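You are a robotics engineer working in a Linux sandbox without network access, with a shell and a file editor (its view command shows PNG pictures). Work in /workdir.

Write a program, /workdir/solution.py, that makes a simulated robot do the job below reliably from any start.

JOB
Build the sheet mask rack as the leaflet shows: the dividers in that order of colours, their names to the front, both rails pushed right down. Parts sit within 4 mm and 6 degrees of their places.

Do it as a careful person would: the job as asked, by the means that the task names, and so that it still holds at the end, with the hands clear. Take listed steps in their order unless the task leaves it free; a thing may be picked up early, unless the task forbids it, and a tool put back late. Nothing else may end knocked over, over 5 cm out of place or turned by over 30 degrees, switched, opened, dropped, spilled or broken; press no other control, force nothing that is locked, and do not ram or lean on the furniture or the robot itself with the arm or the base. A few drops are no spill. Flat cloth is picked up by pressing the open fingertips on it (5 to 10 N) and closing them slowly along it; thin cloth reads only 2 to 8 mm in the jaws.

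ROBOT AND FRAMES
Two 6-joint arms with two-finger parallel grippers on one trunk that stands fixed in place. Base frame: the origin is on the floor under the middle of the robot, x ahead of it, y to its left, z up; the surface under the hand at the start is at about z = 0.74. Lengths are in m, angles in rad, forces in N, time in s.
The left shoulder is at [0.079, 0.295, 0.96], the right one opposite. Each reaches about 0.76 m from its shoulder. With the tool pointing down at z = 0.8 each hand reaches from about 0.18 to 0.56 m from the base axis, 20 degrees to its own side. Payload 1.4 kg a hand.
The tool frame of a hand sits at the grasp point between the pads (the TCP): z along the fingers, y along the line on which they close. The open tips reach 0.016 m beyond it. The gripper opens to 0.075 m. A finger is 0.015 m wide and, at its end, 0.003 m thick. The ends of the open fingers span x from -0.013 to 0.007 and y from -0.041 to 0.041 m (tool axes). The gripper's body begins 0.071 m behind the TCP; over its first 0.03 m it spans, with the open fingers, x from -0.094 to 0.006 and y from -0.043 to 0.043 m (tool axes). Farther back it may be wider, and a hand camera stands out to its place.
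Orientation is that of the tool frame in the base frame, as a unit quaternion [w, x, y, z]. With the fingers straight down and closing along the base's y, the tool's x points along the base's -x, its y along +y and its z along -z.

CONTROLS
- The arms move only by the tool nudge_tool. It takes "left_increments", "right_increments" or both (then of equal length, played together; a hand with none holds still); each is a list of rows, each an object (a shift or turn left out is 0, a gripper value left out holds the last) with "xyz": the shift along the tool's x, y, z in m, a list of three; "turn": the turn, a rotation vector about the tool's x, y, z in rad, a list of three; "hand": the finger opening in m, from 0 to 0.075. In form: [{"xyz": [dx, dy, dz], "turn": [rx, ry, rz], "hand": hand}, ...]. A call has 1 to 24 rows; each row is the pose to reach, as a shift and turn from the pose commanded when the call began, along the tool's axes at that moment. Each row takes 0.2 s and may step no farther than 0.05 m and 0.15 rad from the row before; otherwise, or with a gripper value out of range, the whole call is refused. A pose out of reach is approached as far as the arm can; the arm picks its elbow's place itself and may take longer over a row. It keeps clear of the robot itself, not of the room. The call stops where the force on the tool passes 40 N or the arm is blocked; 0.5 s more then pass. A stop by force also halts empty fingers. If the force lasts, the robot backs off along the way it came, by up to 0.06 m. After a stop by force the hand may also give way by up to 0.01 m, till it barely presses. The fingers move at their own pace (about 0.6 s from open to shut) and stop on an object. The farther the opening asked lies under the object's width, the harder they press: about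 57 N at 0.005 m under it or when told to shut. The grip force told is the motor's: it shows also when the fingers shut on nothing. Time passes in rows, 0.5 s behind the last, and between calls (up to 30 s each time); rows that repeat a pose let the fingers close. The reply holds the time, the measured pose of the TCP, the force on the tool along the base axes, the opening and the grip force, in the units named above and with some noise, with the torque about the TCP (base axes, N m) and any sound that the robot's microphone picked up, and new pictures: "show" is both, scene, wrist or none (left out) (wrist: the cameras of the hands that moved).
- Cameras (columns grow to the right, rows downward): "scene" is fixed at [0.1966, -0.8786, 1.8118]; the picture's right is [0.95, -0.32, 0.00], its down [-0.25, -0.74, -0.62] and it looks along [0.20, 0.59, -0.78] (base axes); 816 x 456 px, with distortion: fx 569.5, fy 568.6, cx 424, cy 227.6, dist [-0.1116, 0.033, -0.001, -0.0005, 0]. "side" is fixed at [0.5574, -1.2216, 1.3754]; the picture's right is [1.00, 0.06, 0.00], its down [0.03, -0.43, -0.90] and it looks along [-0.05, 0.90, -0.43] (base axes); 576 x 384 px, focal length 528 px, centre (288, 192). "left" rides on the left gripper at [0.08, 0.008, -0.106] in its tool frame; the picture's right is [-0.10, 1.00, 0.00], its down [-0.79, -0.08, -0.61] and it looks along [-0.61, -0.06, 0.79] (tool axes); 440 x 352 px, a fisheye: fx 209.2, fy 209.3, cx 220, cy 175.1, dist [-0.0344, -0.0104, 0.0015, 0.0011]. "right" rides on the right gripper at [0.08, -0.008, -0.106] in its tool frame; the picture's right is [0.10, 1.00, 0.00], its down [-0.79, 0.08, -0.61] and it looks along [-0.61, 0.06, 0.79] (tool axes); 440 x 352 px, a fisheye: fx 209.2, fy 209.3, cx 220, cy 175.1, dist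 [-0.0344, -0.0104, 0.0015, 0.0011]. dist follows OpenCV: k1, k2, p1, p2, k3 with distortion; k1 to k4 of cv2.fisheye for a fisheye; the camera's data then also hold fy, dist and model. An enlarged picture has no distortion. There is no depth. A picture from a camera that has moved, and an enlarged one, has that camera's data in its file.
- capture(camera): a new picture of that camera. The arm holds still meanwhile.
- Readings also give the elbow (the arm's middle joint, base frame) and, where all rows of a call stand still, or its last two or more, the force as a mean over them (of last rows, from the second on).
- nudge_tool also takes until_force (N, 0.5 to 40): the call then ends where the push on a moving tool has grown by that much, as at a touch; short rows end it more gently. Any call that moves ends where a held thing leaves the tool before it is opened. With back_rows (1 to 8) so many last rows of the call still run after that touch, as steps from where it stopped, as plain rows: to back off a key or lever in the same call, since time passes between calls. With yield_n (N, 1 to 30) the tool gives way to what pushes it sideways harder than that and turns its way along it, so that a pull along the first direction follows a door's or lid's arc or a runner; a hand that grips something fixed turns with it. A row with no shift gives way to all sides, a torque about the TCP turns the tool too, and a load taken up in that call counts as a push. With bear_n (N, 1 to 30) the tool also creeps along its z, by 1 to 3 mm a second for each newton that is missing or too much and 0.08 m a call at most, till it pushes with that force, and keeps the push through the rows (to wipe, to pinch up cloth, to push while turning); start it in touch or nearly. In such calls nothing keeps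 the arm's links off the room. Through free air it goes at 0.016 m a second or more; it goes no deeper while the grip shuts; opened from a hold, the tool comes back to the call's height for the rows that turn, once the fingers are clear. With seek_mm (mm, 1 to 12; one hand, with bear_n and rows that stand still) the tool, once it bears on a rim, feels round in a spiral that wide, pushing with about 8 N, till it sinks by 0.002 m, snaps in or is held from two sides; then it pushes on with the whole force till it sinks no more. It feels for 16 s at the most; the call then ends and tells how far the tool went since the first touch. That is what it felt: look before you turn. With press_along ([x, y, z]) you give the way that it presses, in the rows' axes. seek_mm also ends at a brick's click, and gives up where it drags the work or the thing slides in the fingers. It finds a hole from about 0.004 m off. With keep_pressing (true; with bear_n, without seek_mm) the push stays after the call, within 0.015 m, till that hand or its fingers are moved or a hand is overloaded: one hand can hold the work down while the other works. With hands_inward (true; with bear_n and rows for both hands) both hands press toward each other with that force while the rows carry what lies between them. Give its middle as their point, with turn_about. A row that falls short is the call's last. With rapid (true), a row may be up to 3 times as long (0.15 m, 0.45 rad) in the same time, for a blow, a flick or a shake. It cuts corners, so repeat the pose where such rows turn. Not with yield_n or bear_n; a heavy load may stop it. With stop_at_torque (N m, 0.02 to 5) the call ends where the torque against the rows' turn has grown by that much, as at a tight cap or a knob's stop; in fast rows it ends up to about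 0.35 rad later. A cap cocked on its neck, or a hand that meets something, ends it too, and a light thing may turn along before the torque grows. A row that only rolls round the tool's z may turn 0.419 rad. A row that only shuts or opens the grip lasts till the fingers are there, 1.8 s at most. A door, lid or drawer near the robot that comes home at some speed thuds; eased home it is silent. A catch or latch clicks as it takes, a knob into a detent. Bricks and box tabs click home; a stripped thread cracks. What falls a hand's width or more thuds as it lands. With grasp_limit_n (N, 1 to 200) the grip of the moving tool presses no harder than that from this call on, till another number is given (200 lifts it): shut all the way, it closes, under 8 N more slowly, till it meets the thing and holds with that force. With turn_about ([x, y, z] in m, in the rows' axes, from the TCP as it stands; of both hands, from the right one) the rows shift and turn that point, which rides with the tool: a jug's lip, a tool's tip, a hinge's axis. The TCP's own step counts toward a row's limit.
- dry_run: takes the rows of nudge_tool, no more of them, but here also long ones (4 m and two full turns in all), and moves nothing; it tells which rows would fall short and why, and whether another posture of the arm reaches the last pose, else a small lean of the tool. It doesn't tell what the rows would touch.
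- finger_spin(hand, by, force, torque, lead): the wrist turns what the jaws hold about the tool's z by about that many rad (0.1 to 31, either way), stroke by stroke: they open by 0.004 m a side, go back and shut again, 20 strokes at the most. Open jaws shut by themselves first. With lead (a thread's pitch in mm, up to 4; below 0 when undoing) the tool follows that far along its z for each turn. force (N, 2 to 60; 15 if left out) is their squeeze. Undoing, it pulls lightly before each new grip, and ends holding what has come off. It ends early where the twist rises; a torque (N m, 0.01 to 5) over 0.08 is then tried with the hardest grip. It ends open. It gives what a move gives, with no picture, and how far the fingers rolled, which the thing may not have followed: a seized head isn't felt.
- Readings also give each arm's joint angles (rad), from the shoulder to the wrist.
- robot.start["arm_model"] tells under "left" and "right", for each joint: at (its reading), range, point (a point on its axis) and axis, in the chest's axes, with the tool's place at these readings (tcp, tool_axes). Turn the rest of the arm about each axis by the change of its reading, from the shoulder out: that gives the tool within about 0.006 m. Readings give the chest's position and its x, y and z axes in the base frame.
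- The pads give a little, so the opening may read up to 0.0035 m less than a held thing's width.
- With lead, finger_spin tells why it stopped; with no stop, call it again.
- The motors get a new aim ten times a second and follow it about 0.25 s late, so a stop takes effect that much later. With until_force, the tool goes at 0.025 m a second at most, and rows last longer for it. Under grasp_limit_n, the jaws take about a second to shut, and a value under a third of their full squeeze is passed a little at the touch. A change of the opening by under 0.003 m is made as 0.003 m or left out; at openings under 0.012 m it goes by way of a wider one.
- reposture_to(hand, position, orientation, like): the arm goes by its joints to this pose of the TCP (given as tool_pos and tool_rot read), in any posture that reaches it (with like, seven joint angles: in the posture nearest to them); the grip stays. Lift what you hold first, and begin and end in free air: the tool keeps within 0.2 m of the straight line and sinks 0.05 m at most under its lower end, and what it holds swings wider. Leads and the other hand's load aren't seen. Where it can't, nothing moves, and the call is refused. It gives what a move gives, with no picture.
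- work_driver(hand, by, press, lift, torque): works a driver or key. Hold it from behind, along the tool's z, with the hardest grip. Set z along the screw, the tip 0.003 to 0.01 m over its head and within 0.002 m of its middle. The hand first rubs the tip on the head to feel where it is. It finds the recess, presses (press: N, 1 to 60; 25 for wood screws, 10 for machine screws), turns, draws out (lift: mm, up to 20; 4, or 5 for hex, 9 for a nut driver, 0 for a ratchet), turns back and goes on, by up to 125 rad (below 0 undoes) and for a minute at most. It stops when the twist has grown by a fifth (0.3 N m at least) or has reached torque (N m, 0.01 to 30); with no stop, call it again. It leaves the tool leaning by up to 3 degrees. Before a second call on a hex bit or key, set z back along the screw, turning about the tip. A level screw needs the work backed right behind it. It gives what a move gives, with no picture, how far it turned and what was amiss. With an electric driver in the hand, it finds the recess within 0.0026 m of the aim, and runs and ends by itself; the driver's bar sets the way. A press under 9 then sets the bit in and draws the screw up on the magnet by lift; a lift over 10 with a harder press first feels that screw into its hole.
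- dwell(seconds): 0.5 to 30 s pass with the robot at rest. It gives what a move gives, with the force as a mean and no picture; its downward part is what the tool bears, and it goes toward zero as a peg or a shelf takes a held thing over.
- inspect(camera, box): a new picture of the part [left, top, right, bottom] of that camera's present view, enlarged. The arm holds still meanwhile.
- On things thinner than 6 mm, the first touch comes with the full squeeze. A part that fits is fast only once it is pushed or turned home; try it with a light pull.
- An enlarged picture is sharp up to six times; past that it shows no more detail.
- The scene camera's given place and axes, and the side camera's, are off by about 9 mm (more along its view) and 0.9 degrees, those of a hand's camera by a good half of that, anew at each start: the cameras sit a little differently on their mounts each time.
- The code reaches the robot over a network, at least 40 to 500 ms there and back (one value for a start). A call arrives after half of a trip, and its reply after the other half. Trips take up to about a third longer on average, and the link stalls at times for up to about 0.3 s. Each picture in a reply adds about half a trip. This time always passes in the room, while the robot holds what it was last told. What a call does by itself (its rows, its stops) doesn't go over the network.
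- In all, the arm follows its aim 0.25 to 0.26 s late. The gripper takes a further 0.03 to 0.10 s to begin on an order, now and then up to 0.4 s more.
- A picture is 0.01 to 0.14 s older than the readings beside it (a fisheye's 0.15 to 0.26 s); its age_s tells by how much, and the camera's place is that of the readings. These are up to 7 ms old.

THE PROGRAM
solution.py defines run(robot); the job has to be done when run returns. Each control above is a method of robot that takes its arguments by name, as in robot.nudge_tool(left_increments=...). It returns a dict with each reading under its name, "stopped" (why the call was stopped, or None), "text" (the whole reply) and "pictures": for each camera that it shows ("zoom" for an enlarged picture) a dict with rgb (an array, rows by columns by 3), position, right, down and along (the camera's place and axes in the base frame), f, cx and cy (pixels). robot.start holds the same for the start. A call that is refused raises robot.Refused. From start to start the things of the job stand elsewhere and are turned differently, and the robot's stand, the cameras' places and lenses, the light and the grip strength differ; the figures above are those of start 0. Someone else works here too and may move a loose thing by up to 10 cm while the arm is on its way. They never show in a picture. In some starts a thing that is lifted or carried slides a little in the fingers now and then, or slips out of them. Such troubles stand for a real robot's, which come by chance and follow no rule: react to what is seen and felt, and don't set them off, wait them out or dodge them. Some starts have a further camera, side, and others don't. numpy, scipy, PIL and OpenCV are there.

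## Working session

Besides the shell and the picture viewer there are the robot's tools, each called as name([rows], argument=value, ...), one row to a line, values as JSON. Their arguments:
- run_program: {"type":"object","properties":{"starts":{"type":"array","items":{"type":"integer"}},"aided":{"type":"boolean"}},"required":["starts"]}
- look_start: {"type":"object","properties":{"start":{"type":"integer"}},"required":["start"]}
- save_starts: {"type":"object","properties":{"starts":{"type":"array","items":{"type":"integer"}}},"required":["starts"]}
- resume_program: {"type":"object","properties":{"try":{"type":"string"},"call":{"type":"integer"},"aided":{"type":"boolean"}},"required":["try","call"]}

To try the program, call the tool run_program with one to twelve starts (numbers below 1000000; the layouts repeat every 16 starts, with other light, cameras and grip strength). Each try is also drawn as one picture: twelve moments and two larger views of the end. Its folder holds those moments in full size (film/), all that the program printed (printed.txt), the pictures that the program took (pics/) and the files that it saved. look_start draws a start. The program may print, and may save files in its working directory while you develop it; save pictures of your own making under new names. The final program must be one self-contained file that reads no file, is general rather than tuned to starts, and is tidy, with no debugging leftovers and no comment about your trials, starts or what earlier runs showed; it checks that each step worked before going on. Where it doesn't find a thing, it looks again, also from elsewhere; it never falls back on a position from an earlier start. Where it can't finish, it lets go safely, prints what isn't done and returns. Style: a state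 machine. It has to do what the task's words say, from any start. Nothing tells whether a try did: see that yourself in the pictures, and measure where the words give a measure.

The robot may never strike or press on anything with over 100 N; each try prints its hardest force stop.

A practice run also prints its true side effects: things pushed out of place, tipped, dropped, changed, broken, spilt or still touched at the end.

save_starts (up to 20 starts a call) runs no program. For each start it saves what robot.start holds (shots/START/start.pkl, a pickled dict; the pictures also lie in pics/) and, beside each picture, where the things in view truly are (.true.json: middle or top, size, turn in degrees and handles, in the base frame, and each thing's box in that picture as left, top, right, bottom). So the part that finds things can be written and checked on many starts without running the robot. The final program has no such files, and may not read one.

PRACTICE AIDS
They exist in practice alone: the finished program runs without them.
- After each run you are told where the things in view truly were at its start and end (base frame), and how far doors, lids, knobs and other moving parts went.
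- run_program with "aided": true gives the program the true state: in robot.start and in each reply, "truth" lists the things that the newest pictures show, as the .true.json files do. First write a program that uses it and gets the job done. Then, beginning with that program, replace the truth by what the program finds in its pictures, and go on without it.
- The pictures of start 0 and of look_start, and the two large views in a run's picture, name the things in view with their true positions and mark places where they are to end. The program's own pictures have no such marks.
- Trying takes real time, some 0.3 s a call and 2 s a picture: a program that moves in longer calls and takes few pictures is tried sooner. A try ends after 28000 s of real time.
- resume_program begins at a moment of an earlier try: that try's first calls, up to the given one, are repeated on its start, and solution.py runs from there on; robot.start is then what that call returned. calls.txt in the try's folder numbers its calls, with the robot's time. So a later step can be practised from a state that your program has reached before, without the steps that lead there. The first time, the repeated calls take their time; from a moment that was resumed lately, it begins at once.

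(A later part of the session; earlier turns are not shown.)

```bash
cd /workdir && cat src/a_geometry.py src/b_shapes.py
```

```text
"""Builds the sheet mask rack.

The hand cameras keep a model of the table up to date by fitting the parts' edges to their
pictures. The right hand sets every part while the left hand watches from the side; parts from
the left tray are handed over first. Every part's frame has x to the back, y to the left, z up.
"""
import itertools
from collections import Counter
from contextlib import contextmanager, suppress
from functools import cache
from operator import itemgetter

import cv2
import numpy as np
from scipy.optimize import linear_sum_assignment
from scipy.sparse.csgraph import dijkstra
from scipy.spatial.transform import Rotation

MM = 0.001
DEG = np.pi / 180
EX, EY, EZ = np.eye(3)
TABLE = 0.74


# ---------------------------------------------------------------------------------- geometry

def frame(position=(0, 0, 0), turn=(0, 0, 0)):
    """The pose with this position and rotation vector."""
    pose = np.eye(4)
    pose[:3, :3] = Rotation.from_rotvec(turn).as_matrix()
    pose[:3, 3] = position
    return pose


def from_axes(position, *axes):
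    u, _, vt = np.linalg.svd(np.column_stack(axes))
    pose = frame(position)
    pose[:3, :3] = u @ vt
    return pose


def invert(pose):
    return np.linalg.inv(pose)


def transform(pose, points):
    """Points through one pose, or through each of a stack of poses."""
    points = np.asarray(points, float)
    origin = pose[..., :3, 3] if points.ndim == 1 else pose[..., None, :3, 3]
    return points @ np.swapaxes(pose[..., :3, :3], -1, -2) + origin


def difference(a, b):
    """Shift and turn that lead from pose a to pose b, along a's axes."""
    step = invert(a) @ b
    return np.r_[step[:3, 3], Rotation.from_matrix(step[:3, :3]).as_rotvec()]


def moved(pose, step):
    return pose @ frame(step[:3], step[3:])


def shifted(pose, shift):
    """The pose shifted along the room's axes."""
    return frame(shift) @ pose


def unit(vectors):
    return vectors / np.maximum(np.linalg.norm(vectors, axis=-1, keepdims=True), 1e-12)


def upright(pose):
    """The pose with its z axis set straight up."""
    left = unit(pose[:3, 1] * [1, 1, 0])
    return from_axes(pose[:3, 3], np.cross(left, EZ), left, EZ)


def spread(shift, turn):
    """Six standard deviations, given in millimetres and degrees."""
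    return np.r_[np.broadcast_to(shift, 3) * MM, np.broadcast_to(turn, 3) * DEG]


def tool_pose(position, heading, lean):
    """Fingers down, the camera's side towards heading, the tips swung away from it by lean."""
    return frame(position, EZ * heading) @ frame(turn=EY * lean) @ frame(turn=EX * np.pi)


# ------------------------------------------------------------------------------------ shapes

OUTLINE, DARK, SEAM = range(3)
EDGE_STEP = 4 * MM
BACK_OFF = frame(EZ * -45 * MM)


def box_distance(points, low, high):
    beyond = np.maximum(np.multiply(low, MM) - points, points - np.multiply(high, MM))
    return np.linalg.norm(np.maximum(beyond, 0), axis=-1) + np.minimum(beyond.max(-1), 0)


def rod_distance(points, a, b, radius):
    along = b - a
    share = np.clip(((points - a) * along).sum(-1) / (along * along).sum(-1), 0, 1)
    return np.linalg.norm(points - a - share[..., None] * along, axis=-1) - radius


def lattice(*axes):
    return np.array(list(itertools.product(*axes)), float)


def by_edges(grip):
    """Whether a hand at this place in a flat part's frame pinches its edges rather than its faces."""
    return np.abs(grip[..., 0, 1]) < 0.7


class Shape:
    """A rigid form: edges to look for, a signed distance and points on its surface.

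    Measures are given in millimetres and kept in metres.
    """

    def __init__(self, low, high):
        self.low, self.high = np.multiply(low, MM), np.multiply(high, MM)
        self.edges = np.zeros((0, 14))
        self.surface = self.face = np.zeros((0, 3))

    def add_edge(self, a, b, face, other_face, kind=OUTLINE, weight=1.0):
        a, b = np.multiply(a, MM), np.multiply(b, MM)
        length = np.linalg.norm(b - a)
        count = max(1, round(length / EDGE_STEP))
        points = a + (np.arange(count)[:, None] + 0.5) / count * (b - a)
        rest = np.r_[(b - a) / count, face, other_face, kind, weight]
        self.edges = np.vstack([self.edges, np.c_[points, np.tile(rest, (count, 1))]])

    def add_loop(self, corners, face, kind=OUTLINE, weight=1.0, inward=False):
        """The edges round a face; the corners run anticlockwise about the face's normal."""
        corners = np.asarray(corners, float)
        for a, b in zip(corners, np.roll(corners, -1, 0)):
            side = unit(np.cross(b - a, face))
            self.add_edge(a, b, face, -side if inward else side, kind, weight)

    def backed_off(self, grips):
        """The poses from which the hand goes straight to these grips on the shape."""
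        return grips @ BACK_OFF


class Board(Shape):
    """A flat part: an outline in y and z, with a thickness along x."""

    CELL, BORDER = 0.5, 30

    def __init__(self, outline, thickness):
        self.outline = outline = np.array(outline, float)
        half = thickness / 2
        super().__init__([-half, *outline.min(0)], [half, *outline.max(0)])
        self.end_height = outline[outline[:, 0] == outline[:, 0].max(), 1].max() * MM
        self.add_loop(np.insert(outline, 0, half, 1), EX)
        self.add_loop(np.insert(outline, 0, -half, 1)[::-1], -EX)
        sides = unit(np.cross(np.insert(np.roll(outline, -1, 0) - outline, 0, 0, 1), EX))
        for corner, before, after in zip(outline, np.roll(sides, 1, 0), sides):
            if np.cross(before, after)[0] > 0.5:
                self.add_edge([-half, *corner], [half, *corner], before, after)
        self.origin = outline.min(0) - self.BORDER
        mask = np.zeros(((np.ptp(outline, axis=0) + 2 * self.BORDER) / self.CELL).astype(int)[::-1], np.uint8)
        cv2.fillPoly(mask, [np.round((outline - self.origin) / self.CELL).astype(np.int32)], 1)
        outside, inside = (cv2.distanceTransform(m, cv2.DIST_L2, 5) for m in (1 - mask, mask))
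        self.field = (outside - inside + 0.5) * self.CELL * MM
        grid = lattice([0], np.arange(-96, 97, 12) * MM, np.arange(6, 135, 12) * MM)
        rim = self.edges[self.edges[:, 6] > 0.9, :3][::2] * [0, 1, 1]
        self.face = grid[self.face_distance(grid) < -2 * MM]
        self.surface = np.vstack([rim, self.face])

    def face_distance(self, points):
        cell = (points[..., 1:] / MM - self.origin) / self.CELL
        index = np.clip(np.round(cell), 0, np.array(self.field.shape[::-1]) - 1).astype(int)
        return self.field[index[..., 1], index[..., 0]] + np.abs(cell - index).max(-1).round() * self.CELL * MM

    def distance(self, points):
        return np.maximum(np.abs(points[..., 0]) - self.high[0], self.face_distance(points))

    def jaws(self, grip):
        """For a grip on the faces or across the edges: the axis it closes along, and the two sides on that."""
        return (EZ, np.array([0, self.end_height])) if by_edges(grip) else (EX, np.array([self.low[0], self.high[0]]))

    def backed_off(self, grips):
        """Back along the fingers or straight up, whichever takes them off the faces sooner."""
        ways = np.stack([-grips[:, :3, 2], np.tile(EZ, (len(grips), 1))], 1)
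        shifts = np.hstack([ways * step * MM for step in range(45, 131, 5)])
        outline = transform(grips, FingerShape.RIM)
        free = self.face_distance(outline[:, None] + shifts[:, :, None]).min(2) > 6 * MM
        poses = grips.copy()
        poses[:, :3, 3] += shifts[np.arange(len(grips)), free.argmax(1) * ~by_edges(grips)]
        return poses


def plate_shape(shoulder, tab=None):
    side = [(79, 0), (79, 70), (73, 70), (73, 62), (60, 62), (60, 68), (58, 72),
            (58, shoulder - 4), (54, shoulder)]
    top = [] if tab is None else [(tab + 19, shoulder), (tab + 17, shoulder + 18),
                                  (tab - 17, shoulder + 18), (tab - 19, shoulder)]
    return Board(side + top + [(-y, z) for y, z in side[::-1]], 4)


GROOVES = np.arange(84, -85, -28)


def rail_shape():
    notch = [(-5.3, 0), (-2.35, 4.5), (-2.35, 11), (2.35, 11), (2.35, 4.5), (5.3, 0)]
    teeth = [(y + dy, z) for y in GROOVES[::-1] for dy, z in notch]
    return Board([(-97, 4.5), (-94, 0)] + teeth + [(94, 0), (97, 4.5), (97, 23), (-97, 23)], 12)


class BaseShape(Shape):
    # Where plates stand, the height of its outline, and where a fingertip can pull and push it.
    SLOTS, FLOOR, TOP = GROOVES * MM, 7 * MM, 23 * MM
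    HOOKS = np.vstack([(-84, 0, 16), lattice([-28, 0], [0], [18])]) * MM, np.array([(-110, 0, 12)]) * MM

    def __init__(self):
        super().__init__([-104, -90, 0], [104, 90, 23])
        corners = np.array([(104, 90), (-104, 90), (-104, -90), (104, -90)])
        self.add_loop(np.insert(corners, 2, 23, 1), EZ, weight=1.5)
        self.add_loop(np.insert(corners, 2, 0, 1)[::-1], -EZ, weight=0.5)
        for x, side in itertools.product(GROOVES, (-1, 1)):
            wall = x + side * 2.35
            self.add_edge([wall, -78, 21.5], [wall, 78, 21.5], EZ, -side * EX, DARK, 0.7)
            self.add_edge([x - 2, side * 80, 21.5], [x + 2, side * 80, 21.5], EZ, -side * EY, DARK, 2)
        self.surface = lattice(np.linspace(-104, 104, 12), np.linspace(-90, 90, 10), [23]) * MM
        self.face = lattice(GROOVES[1:] + 14, range(-70, 71, 20), [23]) * MM

    def distance(self, points):
        return box_distance(points, [-104, -90, -50], [104, 90, 21.4])


class TrayShape(Shape):
    """A tray with its slotted block, which is taken to span the slots that were seen in use."""

    SLOTS, FLOOR, TOP = np.array([105, 60, 15, -30]) * MM, 4 * MM, 12 * MM
    HOOKS = np.array([[(-131, 0, 7.5)], [(131, 0, 7.5)]]) * MM

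    def __init__(self, used=frozenset()):
        super().__init__([-140, -115, 0], [140, 115, 20])
        self.used = used
        self.add_loop(self.ring(0, 12), EZ)
        self.add_loop(self.ring(2.5, 12), EZ, SEAM, 0.5, inward=True)
        self.add_loop(self.ring(0, 0)[::-1], -EZ, weight=0.5)
        self.surface = self.edges[self.edges[:, 12] == SEAM, :3][::3]
        self.face = lattice(range(-125, 126, 25), [-100, -85, -60, 60, 85, 100], [4]) * MM
        if not used:  # Plates that are not known yet may hide the middle of the rear rim.
            self.edges = self.edges[(self.edges[:, 0] < 100 * MM) | (np.abs(self.edges[:, 1]) > 100 * MM)]
        front, back = min(used or self.SLOTS) / MM - 13, max(used or self.SLOTS) / MM + 13
        self.block = [front, -51, 0], [back, 51, 16.8]
        for height in (4, 19) if used else ():
            self.add_loop([(back, 51, height), (front, 51, height), (front, -51, height), (back, -51, height)], EZ, SEAM)
        for x, side in itertools.product(used, (-1, 1)):
            wall = x / MM + side * 2.5
            self.add_edge([wall, -49, 17], [wall, 49, 17], EZ, -side * EX, DARK)

    @staticmethod
    def ring(inset, height, radius=12):
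        angles = np.radians(np.repeat([0, 90, 180, 270], 3) + np.tile([0, 45, 90], 4))
        centres = np.repeat([(1, 1), (-1, 1), (-1, -1), (1, -1)], 3, 0) * [140 - radius, 115 - radius]
        return np.insert(centres + (radius - inset) * np.c_[np.cos(angles), np.sin(angles)], 2, height, 1)

    def distance(self, points):
        dish = np.maximum(box_distance(points, [-139, -114, -50], [139, 114, 12]),
                          -box_distance(points, [-137, -112, 4], [137, 112, 90]))
        return np.minimum(dish, box_distance(points, *self.block))


class FingerShape(Shape):
    """One finger, its pad at y = 0 and its back on the given side."""

    PROFILE = np.array([(-96, -55), (-75, -51), (-57, -43), (-45, -32), (-5, 16)])
    BACK = np.array([(-53, 25.5), (-15, 8), (16, 3.3)])
    RIM = np.vstack([np.linspace([-5, 0, 16], [-57, 0, -43], 6), np.linspace([7, 0, 16], [7, 0, -40], 4)]) * MM

    def __init__(self, side):
        super().__init__([-96, min(0, 26 * side), -64], [7, max(0, 26 * side), 16])
        self.side = side
        outline = [([6, 0.8, 14.7], [6, 2.2, 14.7], -EZ, 6), ([6, 2.35, 13], [7, 6.4, -13], -EY, 1.5),
                   ([7, 6.4, -13], [8.5, 20.8, -50], -EY, 0.7), ([-9, -0.4, 13], [-48, 1.9, -30], EY, 0.5)]
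        mirror = np.array([1, side, 1])
        for a, b, dark_side, weight in outline:
            self.add_edge(a * mirror, b * mirror, unit(EX - EZ), dark_side * mirror, DARK, weight)
        profile = np.vstack([self.PROFILE, [(-25, -8), (7, 16), (7, -15), (7, -53)]])
        thickness = np.interp(profile[:, 1], *self.BACK.T)
        self.surface = np.vstack([np.insert(profile, 1, y, 1) for y in (0, side * thickness)]) * MM

    def distance(self, points):
        x, y, z = np.moveaxis(points / MM, -1, 0)
        profile = np.maximum.reduce([x - 7, -96 - x, z - 16, -64 - z,
                                     0.7 * (z - np.interp(x, *self.PROFILE.T))])
        across = np.maximum(-self.side * y, 0.92 * (self.side * y - np.interp(z, *self.BACK.T)))
        return np.maximum(profile, across) * MM


class PalmShape(Shape):
    """The gripper's body with its motors and the camera on its stalk."""

    RODS = np.array([[-44, 0, -100, -44, 0, -175], [-82, 0, -90, -82, 0, -106],
                     [-20, 0, -126, 80, 0, -126], [89, -3, -121, 89, 3, -121]]).reshape(4, 2, 3) * MM
    RADII = np.array([33, 14, 6, 17]) * MM

    def __init__(self):
        super().__init__([-96, -42, -208], [106, 42, -64])
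        self.surface = np.vstack([lattice([-96, -44, 7], [-42, 0, 42], [-88, -64]),
                                  lattice([-72, -16], [-20, 20], [-120, -155, -190]),
                                  lattice([77, 103], [-15, 15], [-135, -108]),
                                  [(20, 0, -126), (50, 0, -126)]]) * MM

    def distance(self, points):
        rods = [rod_distance(points, a, b, radius) for (a, b), radius in zip(self.RODS, self.RADII)]
        return np.minimum.reduce(rods + [box_distance(points, [-96, -42, -88], [7, 42, -64])])


class BlockShape(Shape):
    """A plain piece of the robot."""

    def distance(self, points):
        return box_distance(points, self.low / MM, self.high / MM)


ROBOT = (FingerShape, PalmShape, BlockShape)
PLATFORM = BlockShape([-60, -420, 800], [176, 420, 856])
SHOULDERS, MAST = BlockShape([-300, -420, 0], [130, 420, 925]), BlockShape([-300, -120, 0], [-10, 120, 1600])


class Body:
    """A thing of the model, placed relative to the body that carries it."""

    def __init__(self, name, shape=None, colour=None, parent=None, local=np.eye(4)):
        self.name, self.shape, self.colour = name, shape, colour
        self.parent, self.local = parent, local

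    @property
    def pose(self):
        return self.local if self.parent is None else self.parent.pose @ self.local

    @property
    def rest_pose(self):
        """The pose that counts for keeping clear of it."""
        return self.pose

    @contextmanager
    def imagined_at(self, local):
        before, self.local = self.local, local
        try:
            yield
        finally:
            self.local = before

    def attach(self, parent):
        self.local = self.pose if parent is None else invert(parent.pose) @ self.pose
        self.parent = parent

    def distance(self, points):
        return self.shape.distance(transform(invert(self.pose), points))

    def rides_on(self, body):
        return self is body or (self.parent is not None and self.parent.rides_on(body))

    def blocks(self, eye, points, margin):
        """Which of the points this body hides from the eye."""
        into = invert(self.pose)
        eye = transform(into, eye)
        rays = transform(into, points) - eye
        rays[rays == 0] = 1e-9
        near, far = (self.shape.low - margin - eye) / rays, (self.shape.high + margin - eye) / rays
        enter = np.maximum(np.minimum(near, far).max(1), 0.04 / np.linalg.norm(rays, axis=1))
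        leave = np.minimum(np.maximum(near, far).min(1), 1 - 2 * MM / np.linalg.norm(rays, axis=1))
        hit = enter < leave
        steps = np.linspace(enter[hit], leave[hit], 8 if isinstance(self.shape, Board) else 24)
        hit[hit] = (self.shape.distance(eye + steps[..., None] * rays[hit]) < margin).any(0)
        return hit


def places_of(*bodies):
    return {body: body.local for body in bodies}


def restore(places):
    for body, local in places.items():
        body.local = local


def keep_best(trials):
    """Restores the places of the best of these (score, places) pairs and returns its score."""
    score, places = max(trials, key=itemgetter(0))
    restore(places)
    return score
```

```bash
cd /workdir && cat src/c_vision.py src/d_arm.py
```

```text
# ------------------------------------------------------------------------------------ vision

# The stretch of log chroma (red over green, blue over both) that each colour covers from its
# palest to its fullest, and the darkest and brightest it gets.
COLOURS = {
    "white": ((-0.02, -0.02), (0.05, -0.15), 35, 255),
    "grey": ((0.02, -0.08), (0.06, -0.17), 45, 255),
    "wood": ((0.17, -0.38), (0.30, -0.75), 25, 255),
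    "olive": ((0.12, -0.28), (0.28, -0.85), 0, 95),
    "honey": ((0.18, -0.65), (0.30, -1.90), 15, 255),
    "pomegranate": ((0.24, -0.14), (0.90, -0.08), 15, 255),
    "aloe": ((-0.12, -0.22), (-1.10, -0.32), 10, 255),
    "cucumber": ((-0.14, -0.10), (-1.50, 0.58), 10, 255),
    "blueberry": ((0.00, 0.05), (-0.35, 0.85), 10, 255),
}
TRAY_TINT = np.exp([0.06, 0.02, -0.08])


def likeness(rgb, colour):
    """From 0 to 1: how much each pixel is of that colour."""
    if colour is None:
        return np.ones(rgb.shape[:-1])
    pale, full, darkest, brightest = COLOURS[colour]
    red, green, blue = np.moveaxis(np.log(rgb + 6), -1, 0)
    chroma = np.stack([red - green, blue - (red + green) / 2], -1)
    miss = rod_distance(chroma, np.array(pale), np.array(full), 0)
    tolerance = 0.07 + 0.12 * np.linalg.norm(chroma - COLOURS["white"][1], axis=-1)
    light = rgb.mean(-1)
    outside = np.maximum(np.maximum(darkest - light, light - brightest), 0)
    return np.exp(-(miss / tolerance) ** 2 - (outside / 20) ** 2)


class Camera(Body):
    """A camera on a hand; its gains take the colour cast out of its pictures."""

    gains = np.ones(3, np.float32)


class View:
    """One picture, taken by a camera of the model."""

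    def __init__(self, picture, camera):
        self.camera = camera
        self.rgb = cv2.GaussianBlur(picture["rgb"] * camera.gains, (0, 0), 0.7)
        self.size = np.array(self.rgb.shape[1::-1])
        self.focal = np.array([picture["f"], picture.get("fy", picture["f"])])
        self.centre = np.array([picture["cx"], picture["cy"]])
        self.bend = picture.get("dist")

    def project(self, points):
        """The pixels of points in the room; what the lens cannot see lands far outside."""
        local = transform(invert(self.camera.pose), points)
        off_axis = np.maximum(np.linalg.norm(local[..., :2], axis=-1), 1e-9)
        angle = np.arctan2(off_axis, local[..., 2])
        if self.bend is None:
            radius = np.tan(np.minimum(angle, 1.5))
        else:
            radius = angle * np.polyval([*self.bend[::-1], 1], angle ** 2) + 10 * (angle > 1.03)
        return local[..., :2] * (radius / off_axis)[..., None] * self.focal + self.centre

    def contains(self, pixels, border=2):
        return ((pixels > border) & (pixels < self.size - 1 - border)).all(-1)

    def sample(self, pixels, image=None):
        return cv2.remap(self.rgb if image is None else image, pixels.astype(np.float32), None,
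                         cv2.INTER_LINEAR, borderMode=cv2.BORDER_REPLICATE)

    def hidden(self, points, bodies, owner=None):
        eye = self.camera.pose[:3, 3]
        hidden = np.zeros(len(points), bool)
        for body in bodies:
            margin = -0.4 * MM if body is owner else 1.5 * MM if isinstance(body.shape, ROBOT) else 0.0
            hidden[~hidden] = body.blocks(eye, points[~hidden], margin)
        return hidden

    def colours(self, body, points, bodies):
        """The colours of those of a body's points that are in sight."""
        points = transform(body.pose, points)
        pixels = self.project(points)
        return self.sample(pixels[None])[0][self.contains(pixels) & ~self.hidden(points, bodies, body)]


class Traces:
    """Points on the model's edges in one view, and the picture's edges that lie across them."""

    # How many picture edges are kept for each point, and the slant under which a face is too thin to tell.
    KEPT, GRAZING = 6, 0.1

    def __init__(self, view, body, bodies):
        self.view, self.body = view, body
        pose, edges = body.pose, body.shape.edges
        points = transform(pose, edges[:, :3])
        step, face, other = (edges[:, i:i + 3] @ pose[:3, :3].T for i in (3, 6, 9))
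        sight = unit(view.camera.pose[:3, 3] - points)
        facing, other_facing = (face * sight).sum(1), (other * sight).sum(1)
        pixels = view.project(points)
        kind = edges[:, 12]
        keep = np.where(kind == OUTLINE, np.maximum(facing, other_facing) > self.GRAZING, facing > 0.3)
        keep &= view.contains(pixels, 4)
        keep[keep] = ~view.hidden(points[keep], bodies, body)
        self.kind = np.where((kind == OUTLINE) & (np.minimum(facing, other_facing) > 0), SEAM, kind)[keep]
        self.points, self.pixels = points[keep], pixels[keep]
        slopes = np.stack([view.project(self.points + axis * 1e-5) - self.pixels for axis in np.eye(3)], -1) / 1e-5
        along = np.einsum("nij,nj->ni", slopes, step[keep])
        outward = np.where(kind[:, None] == DARK, other, face + other)[keep]
        self.across = unit(along[:, ::-1] * [1, -1])
        self.across *= np.sign(np.einsum("ni,nij,nj->n", self.across, slopes, outward) + 1e-9)[:, None]
        self.slope = np.einsum("ni,nij->nj", self.across, slopes)
        self.weight = edges[keep, 13] * np.minimum(np.linalg.norm(along, axis=1) / 6, 1)
        self.weight *= np.where(self.kind == SEAM, 0.4, 1)

    def leverage(self, body):
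        """Pixels across the edges for each of the body's six motions."""
        sign = int(self.body.rides_on(body)) - int(self.view.camera.rides_on(body))
        pose = body.pose
        moment = np.cross(self.points - pose[:3, 3], self.slope)
        return sign * np.hstack([self.slope @ pose[:3, :3], moment @ pose[:3, :3]])

    def search(self, reach):
        """The offsets and strengths of the best picture edges within reach of each point."""
        taps = np.arange(-reach - 4, reach + 5)
        line = self.pixels[:, None] + taps[:, None] * self.across[:, None]
        along = self.across[:, None, ::-1] * [1, -1]
        rgb = sum(self.view.sample(line + k * along) for k in (-1.5, 0, 1.5)) / 3
        change = rgb[:, 5:-3] - rgb[:, 3:-5]
        steep = np.where(self.kind[:, None] == DARK, np.maximum(-change.mean(2), 0),
                         np.sqrt((change ** 2).mean(2)))
        contrast = np.maximum(steep - 1.5, 0) / (rgb[:, 4:-4].mean(2) + 15)
        like = likeness(rgb, self.body.colour)
        inner, outer = like[:, 2:-6], like[:, 7:-1]
        strength = contrast / (contrast + 0.07) * np.select(
            [self.kind[:, None] == OUTLINE, self.kind[:, None] == SEAM],
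            [(0.45 + 0.55 * inner) * (1 - 0.4 * outer), 0.45 + 0.55 * np.minimum(inner, outer)],
            contrast / (contrast + 0.1) * 1.3)
        before, here, after = steep[:, :-2], steep[:, 1:-1], steep[:, 2:]
        peak = (here > before) & (here >= after) & self.view.contains(line[:, 5:-5])
        offsets = taps[5:-5] + 0.5 * (after - before) / np.maximum(2 * here - before - after, 1e-6) * peak
        strength = strength[:, 1:-1] * peak
        best = np.argsort(-strength * (1 - 0.3 * np.abs(offsets) / reach), axis=1)[:, :self.KEPT]
        return np.take_along_axis(offsets, best, 1), np.take_along_axis(strength, best, 1)


def agreement(offsets, strengths, shift, width):
    return strengths * np.exp(-0.5 * ((offsets - shift[:, None]) / width) ** 2)


def scatter_search(lever, weight, offsets, strengths, reach):
    """The motion (in standard deviations) that lays most edges right, by the cross-entropy method."""
    random = np.random.default_rng(0)
    bins = np.arange(-reach, reach + 1)
    gains, directions = np.linalg.eigh((lever * weight[:, None]).T @ lever / weight.sum())
    directions = directions[:, gains > 0.05]
    if not directions.size:
        return np.zeros(lever.shape[1])
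    lever = (lever @ directions).astype(np.float32)
    mean, cover = np.zeros(directions.shape[1]), np.eye(directions.shape[1]) * 1.3
    for width in np.geomspace(max(reach / 7, 2), 1.5, 8):
        table = (strengths[..., None] * np.exp(-0.5 * ((offsets[..., None] - bins) / width) ** 2)).max(1)
        table[:, [0, -1]] = 0
        table = (table * weight[:, None]).astype(np.float32)
        trials = random.multivariate_normal(mean, cover, 500)
        trials[0] = mean
        index = np.clip(trials.astype(np.float32) @ lever.T + (reach + 0.5), 0, 2 * reach).astype(np.int32)
        score = table.ravel()[index + np.arange(len(table)) * len(bins)].sum(1) / weight.sum()
        elite = trials[np.argsort(0.001 * (trials ** 2).sum(1) - score)[:40]]
        mean, cover = elite[:15].mean(0), 0.25 * cover + np.atleast_2d(np.cov(elite.T))
    return directions @ mean


def fit(views, bodies, targets, free, rough=True):
    """Moves the free bodies till the targets' edges lie on those of the pictures.

    free maps each body to the standard deviations of its six motions.
    """
    origin = {body: body.local for body in free}
    sigma = np.concatenate(list(free.values()))
    for first in (rough, False, False):
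        traces = [Traces(view, target, bodies) for view in views for target in targets]
        traces = [trace for trace in traces if trace.weight.sum() > 0.1]
        if not traces:
            return
        lever = np.vstack([np.hstack([trace.leverage(body) for body in free]) for trace in traces]) * sigma
        weight = np.concatenate([trace.weight for trace in traces])
        reach = int(np.clip(2.5 * np.percentile(np.linalg.norm(lever, axis=1), 90), 8, 48)) if first else 8
        offsets, strengths = (np.vstack(part) for part in zip(*(trace.search(reach) for trace in traces)))
        strayed = np.concatenate([difference(origin[body], body.local) for body in free]) / np.maximum(sigma, 1e-9)
        strayed[sigma == 0] = 0
        motion = scatter_search(lever, weight, offsets, strengths, reach) if first else np.zeros(len(sigma))
        for width in (3, 2.5, 2, 1.5, 1.2, 1, 1) if first else (1.5, 1.2, 1, 0.9, 0.9):
            votes = agreement(offsets, strengths, lever @ motion, width)
            total = votes.sum(1)
            aim = (votes * offsets).sum(1) / (total + 1e-9)
            trust = weight * total / (total + 0.15) / width ** 2
            motion = np.linalg.solve((lever * trust[:, None]).T @ lever + np.eye(len(sigma)),
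                                     lever.T @ (trust * aim) - strayed)
        for body, step in zip(free, (motion * sigma).reshape(-1, 6)):
            body.local = moved(body.local, step)


def support(views, bodies, targets):
    """How much of the targets' edges is in sight, and the share of it that the pictures bear out."""
    seen = matched = 0.0
    for view, target in itertools.product(views, targets):
        trace = Traces(view, target, bodies)
        if len(trace.weight):
            best = agreement(*trace.search(5), np.zeros(len(trace.weight)), 1.0).max(1)
            seen += trace.weight.sum()
            matched += trace.weight @ np.minimum(best / 0.2, 1)
    return seen, matched / (seen + 2)


def sweep(view, body, bodies, plane, extent, turns, count=3):
    """The likeliest poses of a body that can slide and turn in the x-y plane of a pose.

    The picture is laid out on that plane and matched with the body's edges and colour there.
    """
    cell = 2 * MM
    into = invert(plane) @ body.pose
    edges = body.shape.edges
    points, steps = transform(into, edges[:, :3]), edges[:, 3:6] @ into[:3, :3].T
    flat = (np.abs(points[:, 2]) < 2.5 * MM) & (np.abs(steps[:, 2]) < 1 * MM)
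    points, steps = points[flat, :2], steps[flat, :2]
    inside = transform(into, body.shape.face)[:, :2]
    half = int(np.linalg.norm(points, axis=1).max() / cell) + 3
    axes = [np.arange(-int(e / cell) - half, int(e / cell) + half + 1) * cell for e in extent]
    grid = transform(plane, np.stack([*np.meshgrid(*axes), np.zeros((len(axes[1]), len(axes[0])))], -1).reshape(-1, 3))
    pixels = view.project(grid)
    seen = view.contains(pixels)
    seen[seen] = ~view.hidden(grid[seen], [other for other in bodies if isinstance(other.shape, ROBOT)])
    seen = cv2.erode(seen.reshape(len(axes[1]), -1).astype(np.float32), np.ones((3, 3)))
    rgb = view.sample(pixels.reshape(*seen.shape, 2))
    dx, dy = (cv2.Sobel(rgb, -1, *order) / 4 / (rgb.mean(2, keepdims=True) + 15) for order in ((1, 0), (0, 1)))
    grain = ((dx + 1j * dy) ** 2).mean(2)
    grain /= np.abs(grain) + 0.08 ** 2
    maps = np.dstack([grain.real, grain.imag, likeness(rgb, body.colour) - 0.3]) * seen[..., None]
    maps = cv2.GaussianBlur(maps.astype(np.float32), (0, 0), 1.0)
    found = []
    for turn in turns:
        spin = frame(turn=EZ * turn)[:2, :2]
        model = -((steps @ spin.T) @ [1, 1j]) ** 2
        model /= np.abs(model) * len(model)
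        template = np.zeros((2 * half + 1, 2 * half + 1, 3), np.float32)
        for channel, places, values in ((0, points, model.real), (1, points, model.imag), (2, inside, 0.5 / len(inside))):
            columns, rows = (np.round(places @ spin.T / cell).astype(int) + half).T
            np.add.at(template, (rows, columns, channel), values)
        _, score, _, (column, row) = cv2.minMaxLoc(cv2.matchTemplate(maps, template, cv2.TM_CCORR))
        found.append((score, axes[0][column + half], axes[1][row + half], turn))
    best = []
    for _, *place in sorted(found, reverse=True):
        if all((np.abs(np.subtract(place, other)) > [12 * MM, 12 * MM, 7 * DEG]).any() for other in best):
            best.append(place)
    return [plane @ frame([x, y, 0], EZ * turn) @ into for x, y, turn in best[:count]]


# -------------------------------------------------------------------------------------- arms

class Setback(Exception):
    """A step did not work out; the part at hand is begun anew."""


class OutOfReach(Setback):
    """Seen from close by, a chosen grip is out of reach; nothing has been touched yet."""


class Kinematics:
    """Closed-form kinematics of one arm, for stacks of poses and of joint angles."""

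    def __init__(self, start, side):
        model, used = start["arm_model"][side], [0, 1, 3, 4, 5, 6]
        chest = from_axes(start["chest position"], *start["chest axes"])
        self.zero, self.limits = np.array(model["at"])[used], np.array(model["range"])[used]
        self.points = transform(chest, np.array(model["point"])[used])
        self.axes = unit(np.array(model["axis"])[used] @ chest[:3, :3].T)
        self.tool = chest @ from_axes(model["tcp"], *model["tool_axes"])
        (tool,), (points,), (axes,) = self.forward(np.array([[0, 0, np.pi / 2, 0, np.pi / 2, 0]]))
        upper, fore = points[2] - points[1], points[3] - points[2]
        wrist = np.r_[points[4, :2], points[5, 2]]
        self.column = points[0, :2]
        self.shoulder = np.array([points[1, 0] - points[0, 0], points[1, 2]])
        self.lengths = np.hypot(*upper[::2]), np.hypot(*fore[::2]), wrist[0] - points[3, 0]
        self.slopes = np.arctan2(upper[2], upper[0]), np.arctan2(fore[2], fore[0])
        self.signs = np.sign([axes[0, 2], axes[4, 2], axes[5, 0]])
        self.wrist = transform(invert(tool), wrist)

    def forward(self, joints):
        """The tool's poses, and a point on each joint's axis with that axis."""
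        pose, points, axes = np.tile(np.eye(4), (len(joints), 1, 1)), [], []
        for angles, point, axis in zip((joints - self.zero).T, self.points, self.axes):
            points.append(transform(pose, point))
            axes.append(pose[:, :3, :3] @ axis)
            joint = np.tile(np.eye(4), (len(joints), 1, 1))
            joint[:, :3, :3] = Rotation.from_rotvec(angles[:, None] * axis).as_matrix()
            joint[:, :3, 3] = point - joint[:, :3, :3] @ point
            pose = pose @ joint
        return pose @ self.tool, np.stack(points, 1), np.stack(axes, 1)

    def inverse(self, poses):
        """Joint angles, and the reach that is left (below zero where a pose is out of reach)."""
        upper, fore, link = self.lengths
        wrist = transform(poses, self.wrist)
        dx, dy = (wrist[:, :2] - self.column).T
        swing = np.arctan2(dy, dx)
        cos, sin = np.cos(swing), np.sin(swing)
        x, z = poses[:, :3, 0], poses[:, :3, 2]
        pitch = np.arctan2(z[:, 2], z[:, 0] * cos + z[:, 1] * sin)
        pitch -= 2 * np.pi * (pitch > np.pi / 2)
        out = np.hypot(dx, dy) - link * np.cos(pitch) - self.shoulder[0]
        up = wrist[:, 2] - link * np.sin(pitch) - self.shoulder[1]
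        span = np.hypot(out, up)
        bend = np.arccos(np.clip((span ** 2 - upper ** 2 - fore ** 2) / (2 * upper * fore), -1, 1))
        lift = self.slopes[0] - np.arctan2(up, out) - np.arctan2(fore * np.sin(bend), upper + fore * np.cos(bend))
        elbow = bend - self.slopes[0] + self.slopes[1]
        sway = np.arcsin(np.clip(z[:, 1] * cos - z[:, 0] * sin, -1, 1))
        level = np.c_[np.sin(pitch) * cos, np.sin(pitch) * sin, -np.cos(pitch)]
        roll = np.arctan2((np.cross(level, x) * z).sum(1), (level * x).sum(1))
        joints = np.c_[self.signs[0] * swing, lift, np.pi / 2 + elbow, -pitch - lift - elbow,
                       np.pi / 2 + self.signs[1] * sway, self.signs[2] * roll]
        room = np.minimum(joints - self.limits[:, 0], self.limits[:, 1] - joints).min(1)
        return joints, np.minimum(upper + fore - span, 0.25 * (room - 0.03))


class Arm:
    """One arm with its hand in the model. Poses are true ones: the readings' error is learnt."""

    # Offsets of the joints, their sag, and the model's place against the robot's frame.
    ERROR_SIZES = np.r_[np.array([1.5, 2, 2, 2, 2, 2, 0, 2, 2, 8, 4, 0]) * DEG, spread([10, 10, 4], [0.4, 0.4, 2.5])]
    LOOK_NOISE = spread(2, 0.5)

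    def __init__(self, robot, side):
        self.robot, self.side = robot, side
        self.sign = 1 if side == "left" else -1
        self.kinematics = Kinematics(robot.start, side)
        self.hand = Body(side + " hand", PalmShape())
        self.fingers = [Body(side + " finger", FingerShape(s), parent=self.hand) for s in (-1, 1)]
        self.motor = Body(side + " wrist motor", BlockShape([0, -30, -30], [92, 30, 30]), parent=self.hand)
        self.load, self.calibrated, self.fell_short = None, False, False
        self.lessons, self.last_look = [], None
        self.weights, self.cover = np.zeros(len(self.ERROR_SIZES)), np.eye(len(self.ERROR_SIZES))
        self.take_readings(robot.start)
        self.lens = robot.start["pictures"][side]
        mount = from_axes(*(self.lens[key] for key in ("position", "right", "down", "along")))
        self.camera = Camera(side + " camera", parent=self.hand, local=invert(self.read) @ mount)

    @property
    def pose(self):
        return self.hand.local

    def take_readings(self, reply):
        w, *xyz = reply[self.side + "_tool_rot"]
        self.read = frame(reply[self.side + "_tool_pos"], Rotation.from_quat([*xyz, w]).as_rotvec())
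        self.width, self.force = reply[self.side + "_grip_width"], np.array(reply[self.side + "_force"])
        self.hand.local = self.offset(self.read[None], self.error(self.read[None]))[0]
        for finger in self.fingers:
            finger.local = frame(EY * finger.shape.side * self.width / 2)
        _, (end,), _ = self.rods(self.pose[None])[-1]
        along = unit(transform(invert(self.pose), end) - self.kinematics.wrist)
        self.motor.local = from_axes(self.kinematics.wrist, along, np.cross(EZ, along), EZ)

    @staticmethod
    def offset(poses, errors):
        result = poses.copy()
        result[:, :3, 3] += errors[:, :3]
        result[:, :3, :3] = Rotation.from_rotvec(errors[:, 3:]).as_matrix() @ poses[:, :3, :3]
        return result

    def error_terms(self, poses):
        _, points, axes = self.kinematics.forward(self.kinematics.inverse(poses)[0])
        tip, mass = poses[:, None, :3, 3], transform(poses, [-0.044, 0, -0.12])[:, None]
        joints = np.concatenate([np.cross(axes, tip - points), axes], 2)
        sag = joints * (np.cross(mass - points, -EZ) * axes).sum(2)[..., None]
        place = np.tile(np.eye(6), (len(poses), 1, 1))
        place[:, 3:, :3] = np.cross(np.eye(3), tip - [0.45, -0.1, TABLE])
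        return np.swapaxes(np.concatenate([joints, sag, place], 1), 1, 2) * self.ERROR_SIZES

    def nearness(self, poses):
        """From 1 at the pose of the last look to 0 far from it."""
        if self.last_look is None:
            return np.zeros(len(poses))
        gap = poses[:, :3] - self.last_look[0][:3]
        return np.exp(-(gap[:, :, 3] ** 2).sum(1) / 0.15 ** 2 - (gap[:, :, :3] ** 2).sum((1, 2)) / 0.7 ** 2)

    def error(self, poses):
        rest = 0 if self.last_look is None else self.nearness(poses)[:, None] * self.last_look[1]
        return self.error_terms(poses) @ self.weights + rest

    def doubt(self):
        return self.doubt_at(self.read)

    def doubt_at(self, pose):
        """How far the hand may be from where the model has it."""
        terms = self.error_terms(pose[None])[0]
        variance = np.diag(terms @ self.cover @ terms.T) + 2 * self.LOOK_NOISE ** 2
        size = np.sqrt(variance.reshape(2, 3).mean(1)).repeat(3)
        return np.maximum(size * np.sqrt(1 - self.nearness(pose[None])[0]), spread(1.5, 0.4))

    def learn(self):
        """Takes the hand's pose in the model, as a look has just found it, for the true one."""
        error = np.r_[self.pose[:3, 3] - self.read[:3, 3],
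                      Rotation.from_matrix(self.pose[:3, :3] @ self.read[:3, :3].T).as_rotvec()]
        terms = self.error_terms(self.read[None])[0]
        if self.nearness(self.read[None])[0] > 0.9:
            self.lessons.pop()
        self.lessons.append(np.c_[terms, error] / self.LOOK_NOISE[:, None])
        table = np.vstack(self.lessons[-25:])
        self.cover = np.linalg.inv(table[:, :-1].T @ table[:, :-1] + np.eye(len(self.weights)))
        self.weights = self.cover @ table[:, :-1].T @ table[:, -1]
        self.last_look = self.read, error - terms @ self.weights

    def as_read(self, poses):
        """What the readings will say when the hand truly is at these poses."""
        read = poses = np.array(poses)
        for _ in range(3):
            read = self.offset(poses, -self.error(read))
        return read

    def solve(self, poses):
        return self.kinematics.inverse(self.as_read(poses))

    def poses_at(self, joints):
        read = self.kinematics.forward(joints)[0]
        return self.offset(read, self.error(read))

    def rods(self, poses):
        """Ends and radii of the elbow, the forearm and the wrist's motors."""
        _, points, axes = self.kinematics.forward(self.kinematics.inverse(poses)[0])
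        wrist = transform(poses, self.kinematics.wrist)
        elbow, end = points[:, 2], points[:, 3]
        upward = unit(np.cross(end - elbow, axes[:, 2]))
        return [(elbow, 0.6 * elbow + 0.4 * points[:, 1], 0.07),
                (elbow + 0.03 * upward, end, 0.045),
                (end - 0.015 * axes[:, 3], end + 0.015 * axes[:, 3], 0.038),
                (wrist, wrist - 0.069 * axes[:, 4], 0.038)]

    def own_gap(self, poses):
        """The gap between the camera on its stalk and the upper arm."""
        _, points, _ = self.kinematics.forward(self.kinematics.inverse(poses)[0])
        return rod_distance(transform(poses, self.camera.local[:3, 3]), points[:, 1], points[:, 2], 0.05)

    def run(self, rows, **options):
        reply = self.robot.nudge_tool(**{self.side + "_increments": rows}, **options)
        self.take_readings(reply)
        self.fell_short = any("out of reach" in key for key in reply)
        return reply

    def move(self, *poses, pace=25 * MM, rest=1, **options):
        """Goes through the poses in straight lines. Returns why it was stopped, if it was."""
        path = [self.read]
        for goal in self.as_read(poses):
            origin = path[-1]
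            step = difference(origin, goal)
            count = max(1, int(np.ceil(max(np.linalg.norm(step[:3]) / pace, np.linalg.norm(step[3:]) / 0.11) - 0.05)))
            path += [moved(origin, step * (k + 1) / count) for k in range(count)]
        path = path[1:] + path[-1:] * rest
        for first in range(0, len(path), 20):
            steps = [difference(self.read, pose) for pose in path[first:first + 20]]
            if np.linalg.norm(steps[0][:3]) > 0.048 or np.linalg.norm(steps[0][3:]) > 0.145:
                return "fell behind"
            reply = self.run([{"xyz": step[:3].tolist(), "turn": step[3:].tolist()} for step in steps], **options)
            if reply["stopped"] or "leant on" in reply["text"]:
                return reply["stopped"] or "it leans on something"
        return None

    def home_in(self, goal, tolerance):
        """Moves to the goal, and again as long as the joints' friction leaves the hand short of it."""
        for _ in range(2):
            stopped = self.move(goal, pace=12 * MM, rest=4)
            if stopped or (np.abs(difference(goal, self.pose)) < tolerance).all():
                return stopped
        return None

    def grip(self, opening, force=200):
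        if abs(opening - self.width) > 1.5 * MM:
            self.run([{"hand": float(opening)}] * 3, grasp_limit_n=force)

    def take(self, part):
        """Shuts the fingers on the part, which lines up with the pads."""
        self.grip(0)
        if not self.feels(part):
            return False
        grip = invert(part.pose) @ self.pose
        axis, sides = part.shape.jaws(grip)
        turn = frame(turn=np.cross(grip[:3, 1], axis * np.sign(grip[:3, 1] @ axis)))[:3, :3]
        middle = grip[:3, 3] + axis * (sides.mean() - axis @ grip[:3, 3])
        part.parent, part.local, self.load = self.hand, invert(from_axes(middle, *(turn @ grip[:3, :3]).T)), part
        return True

    def feels(self, part):
        _, sides = part.shape.jaws(invert(part.pose) @ self.pose)
        return -2.6 * MM < self.width - np.ptp(sides) < 1.5 * MM
```

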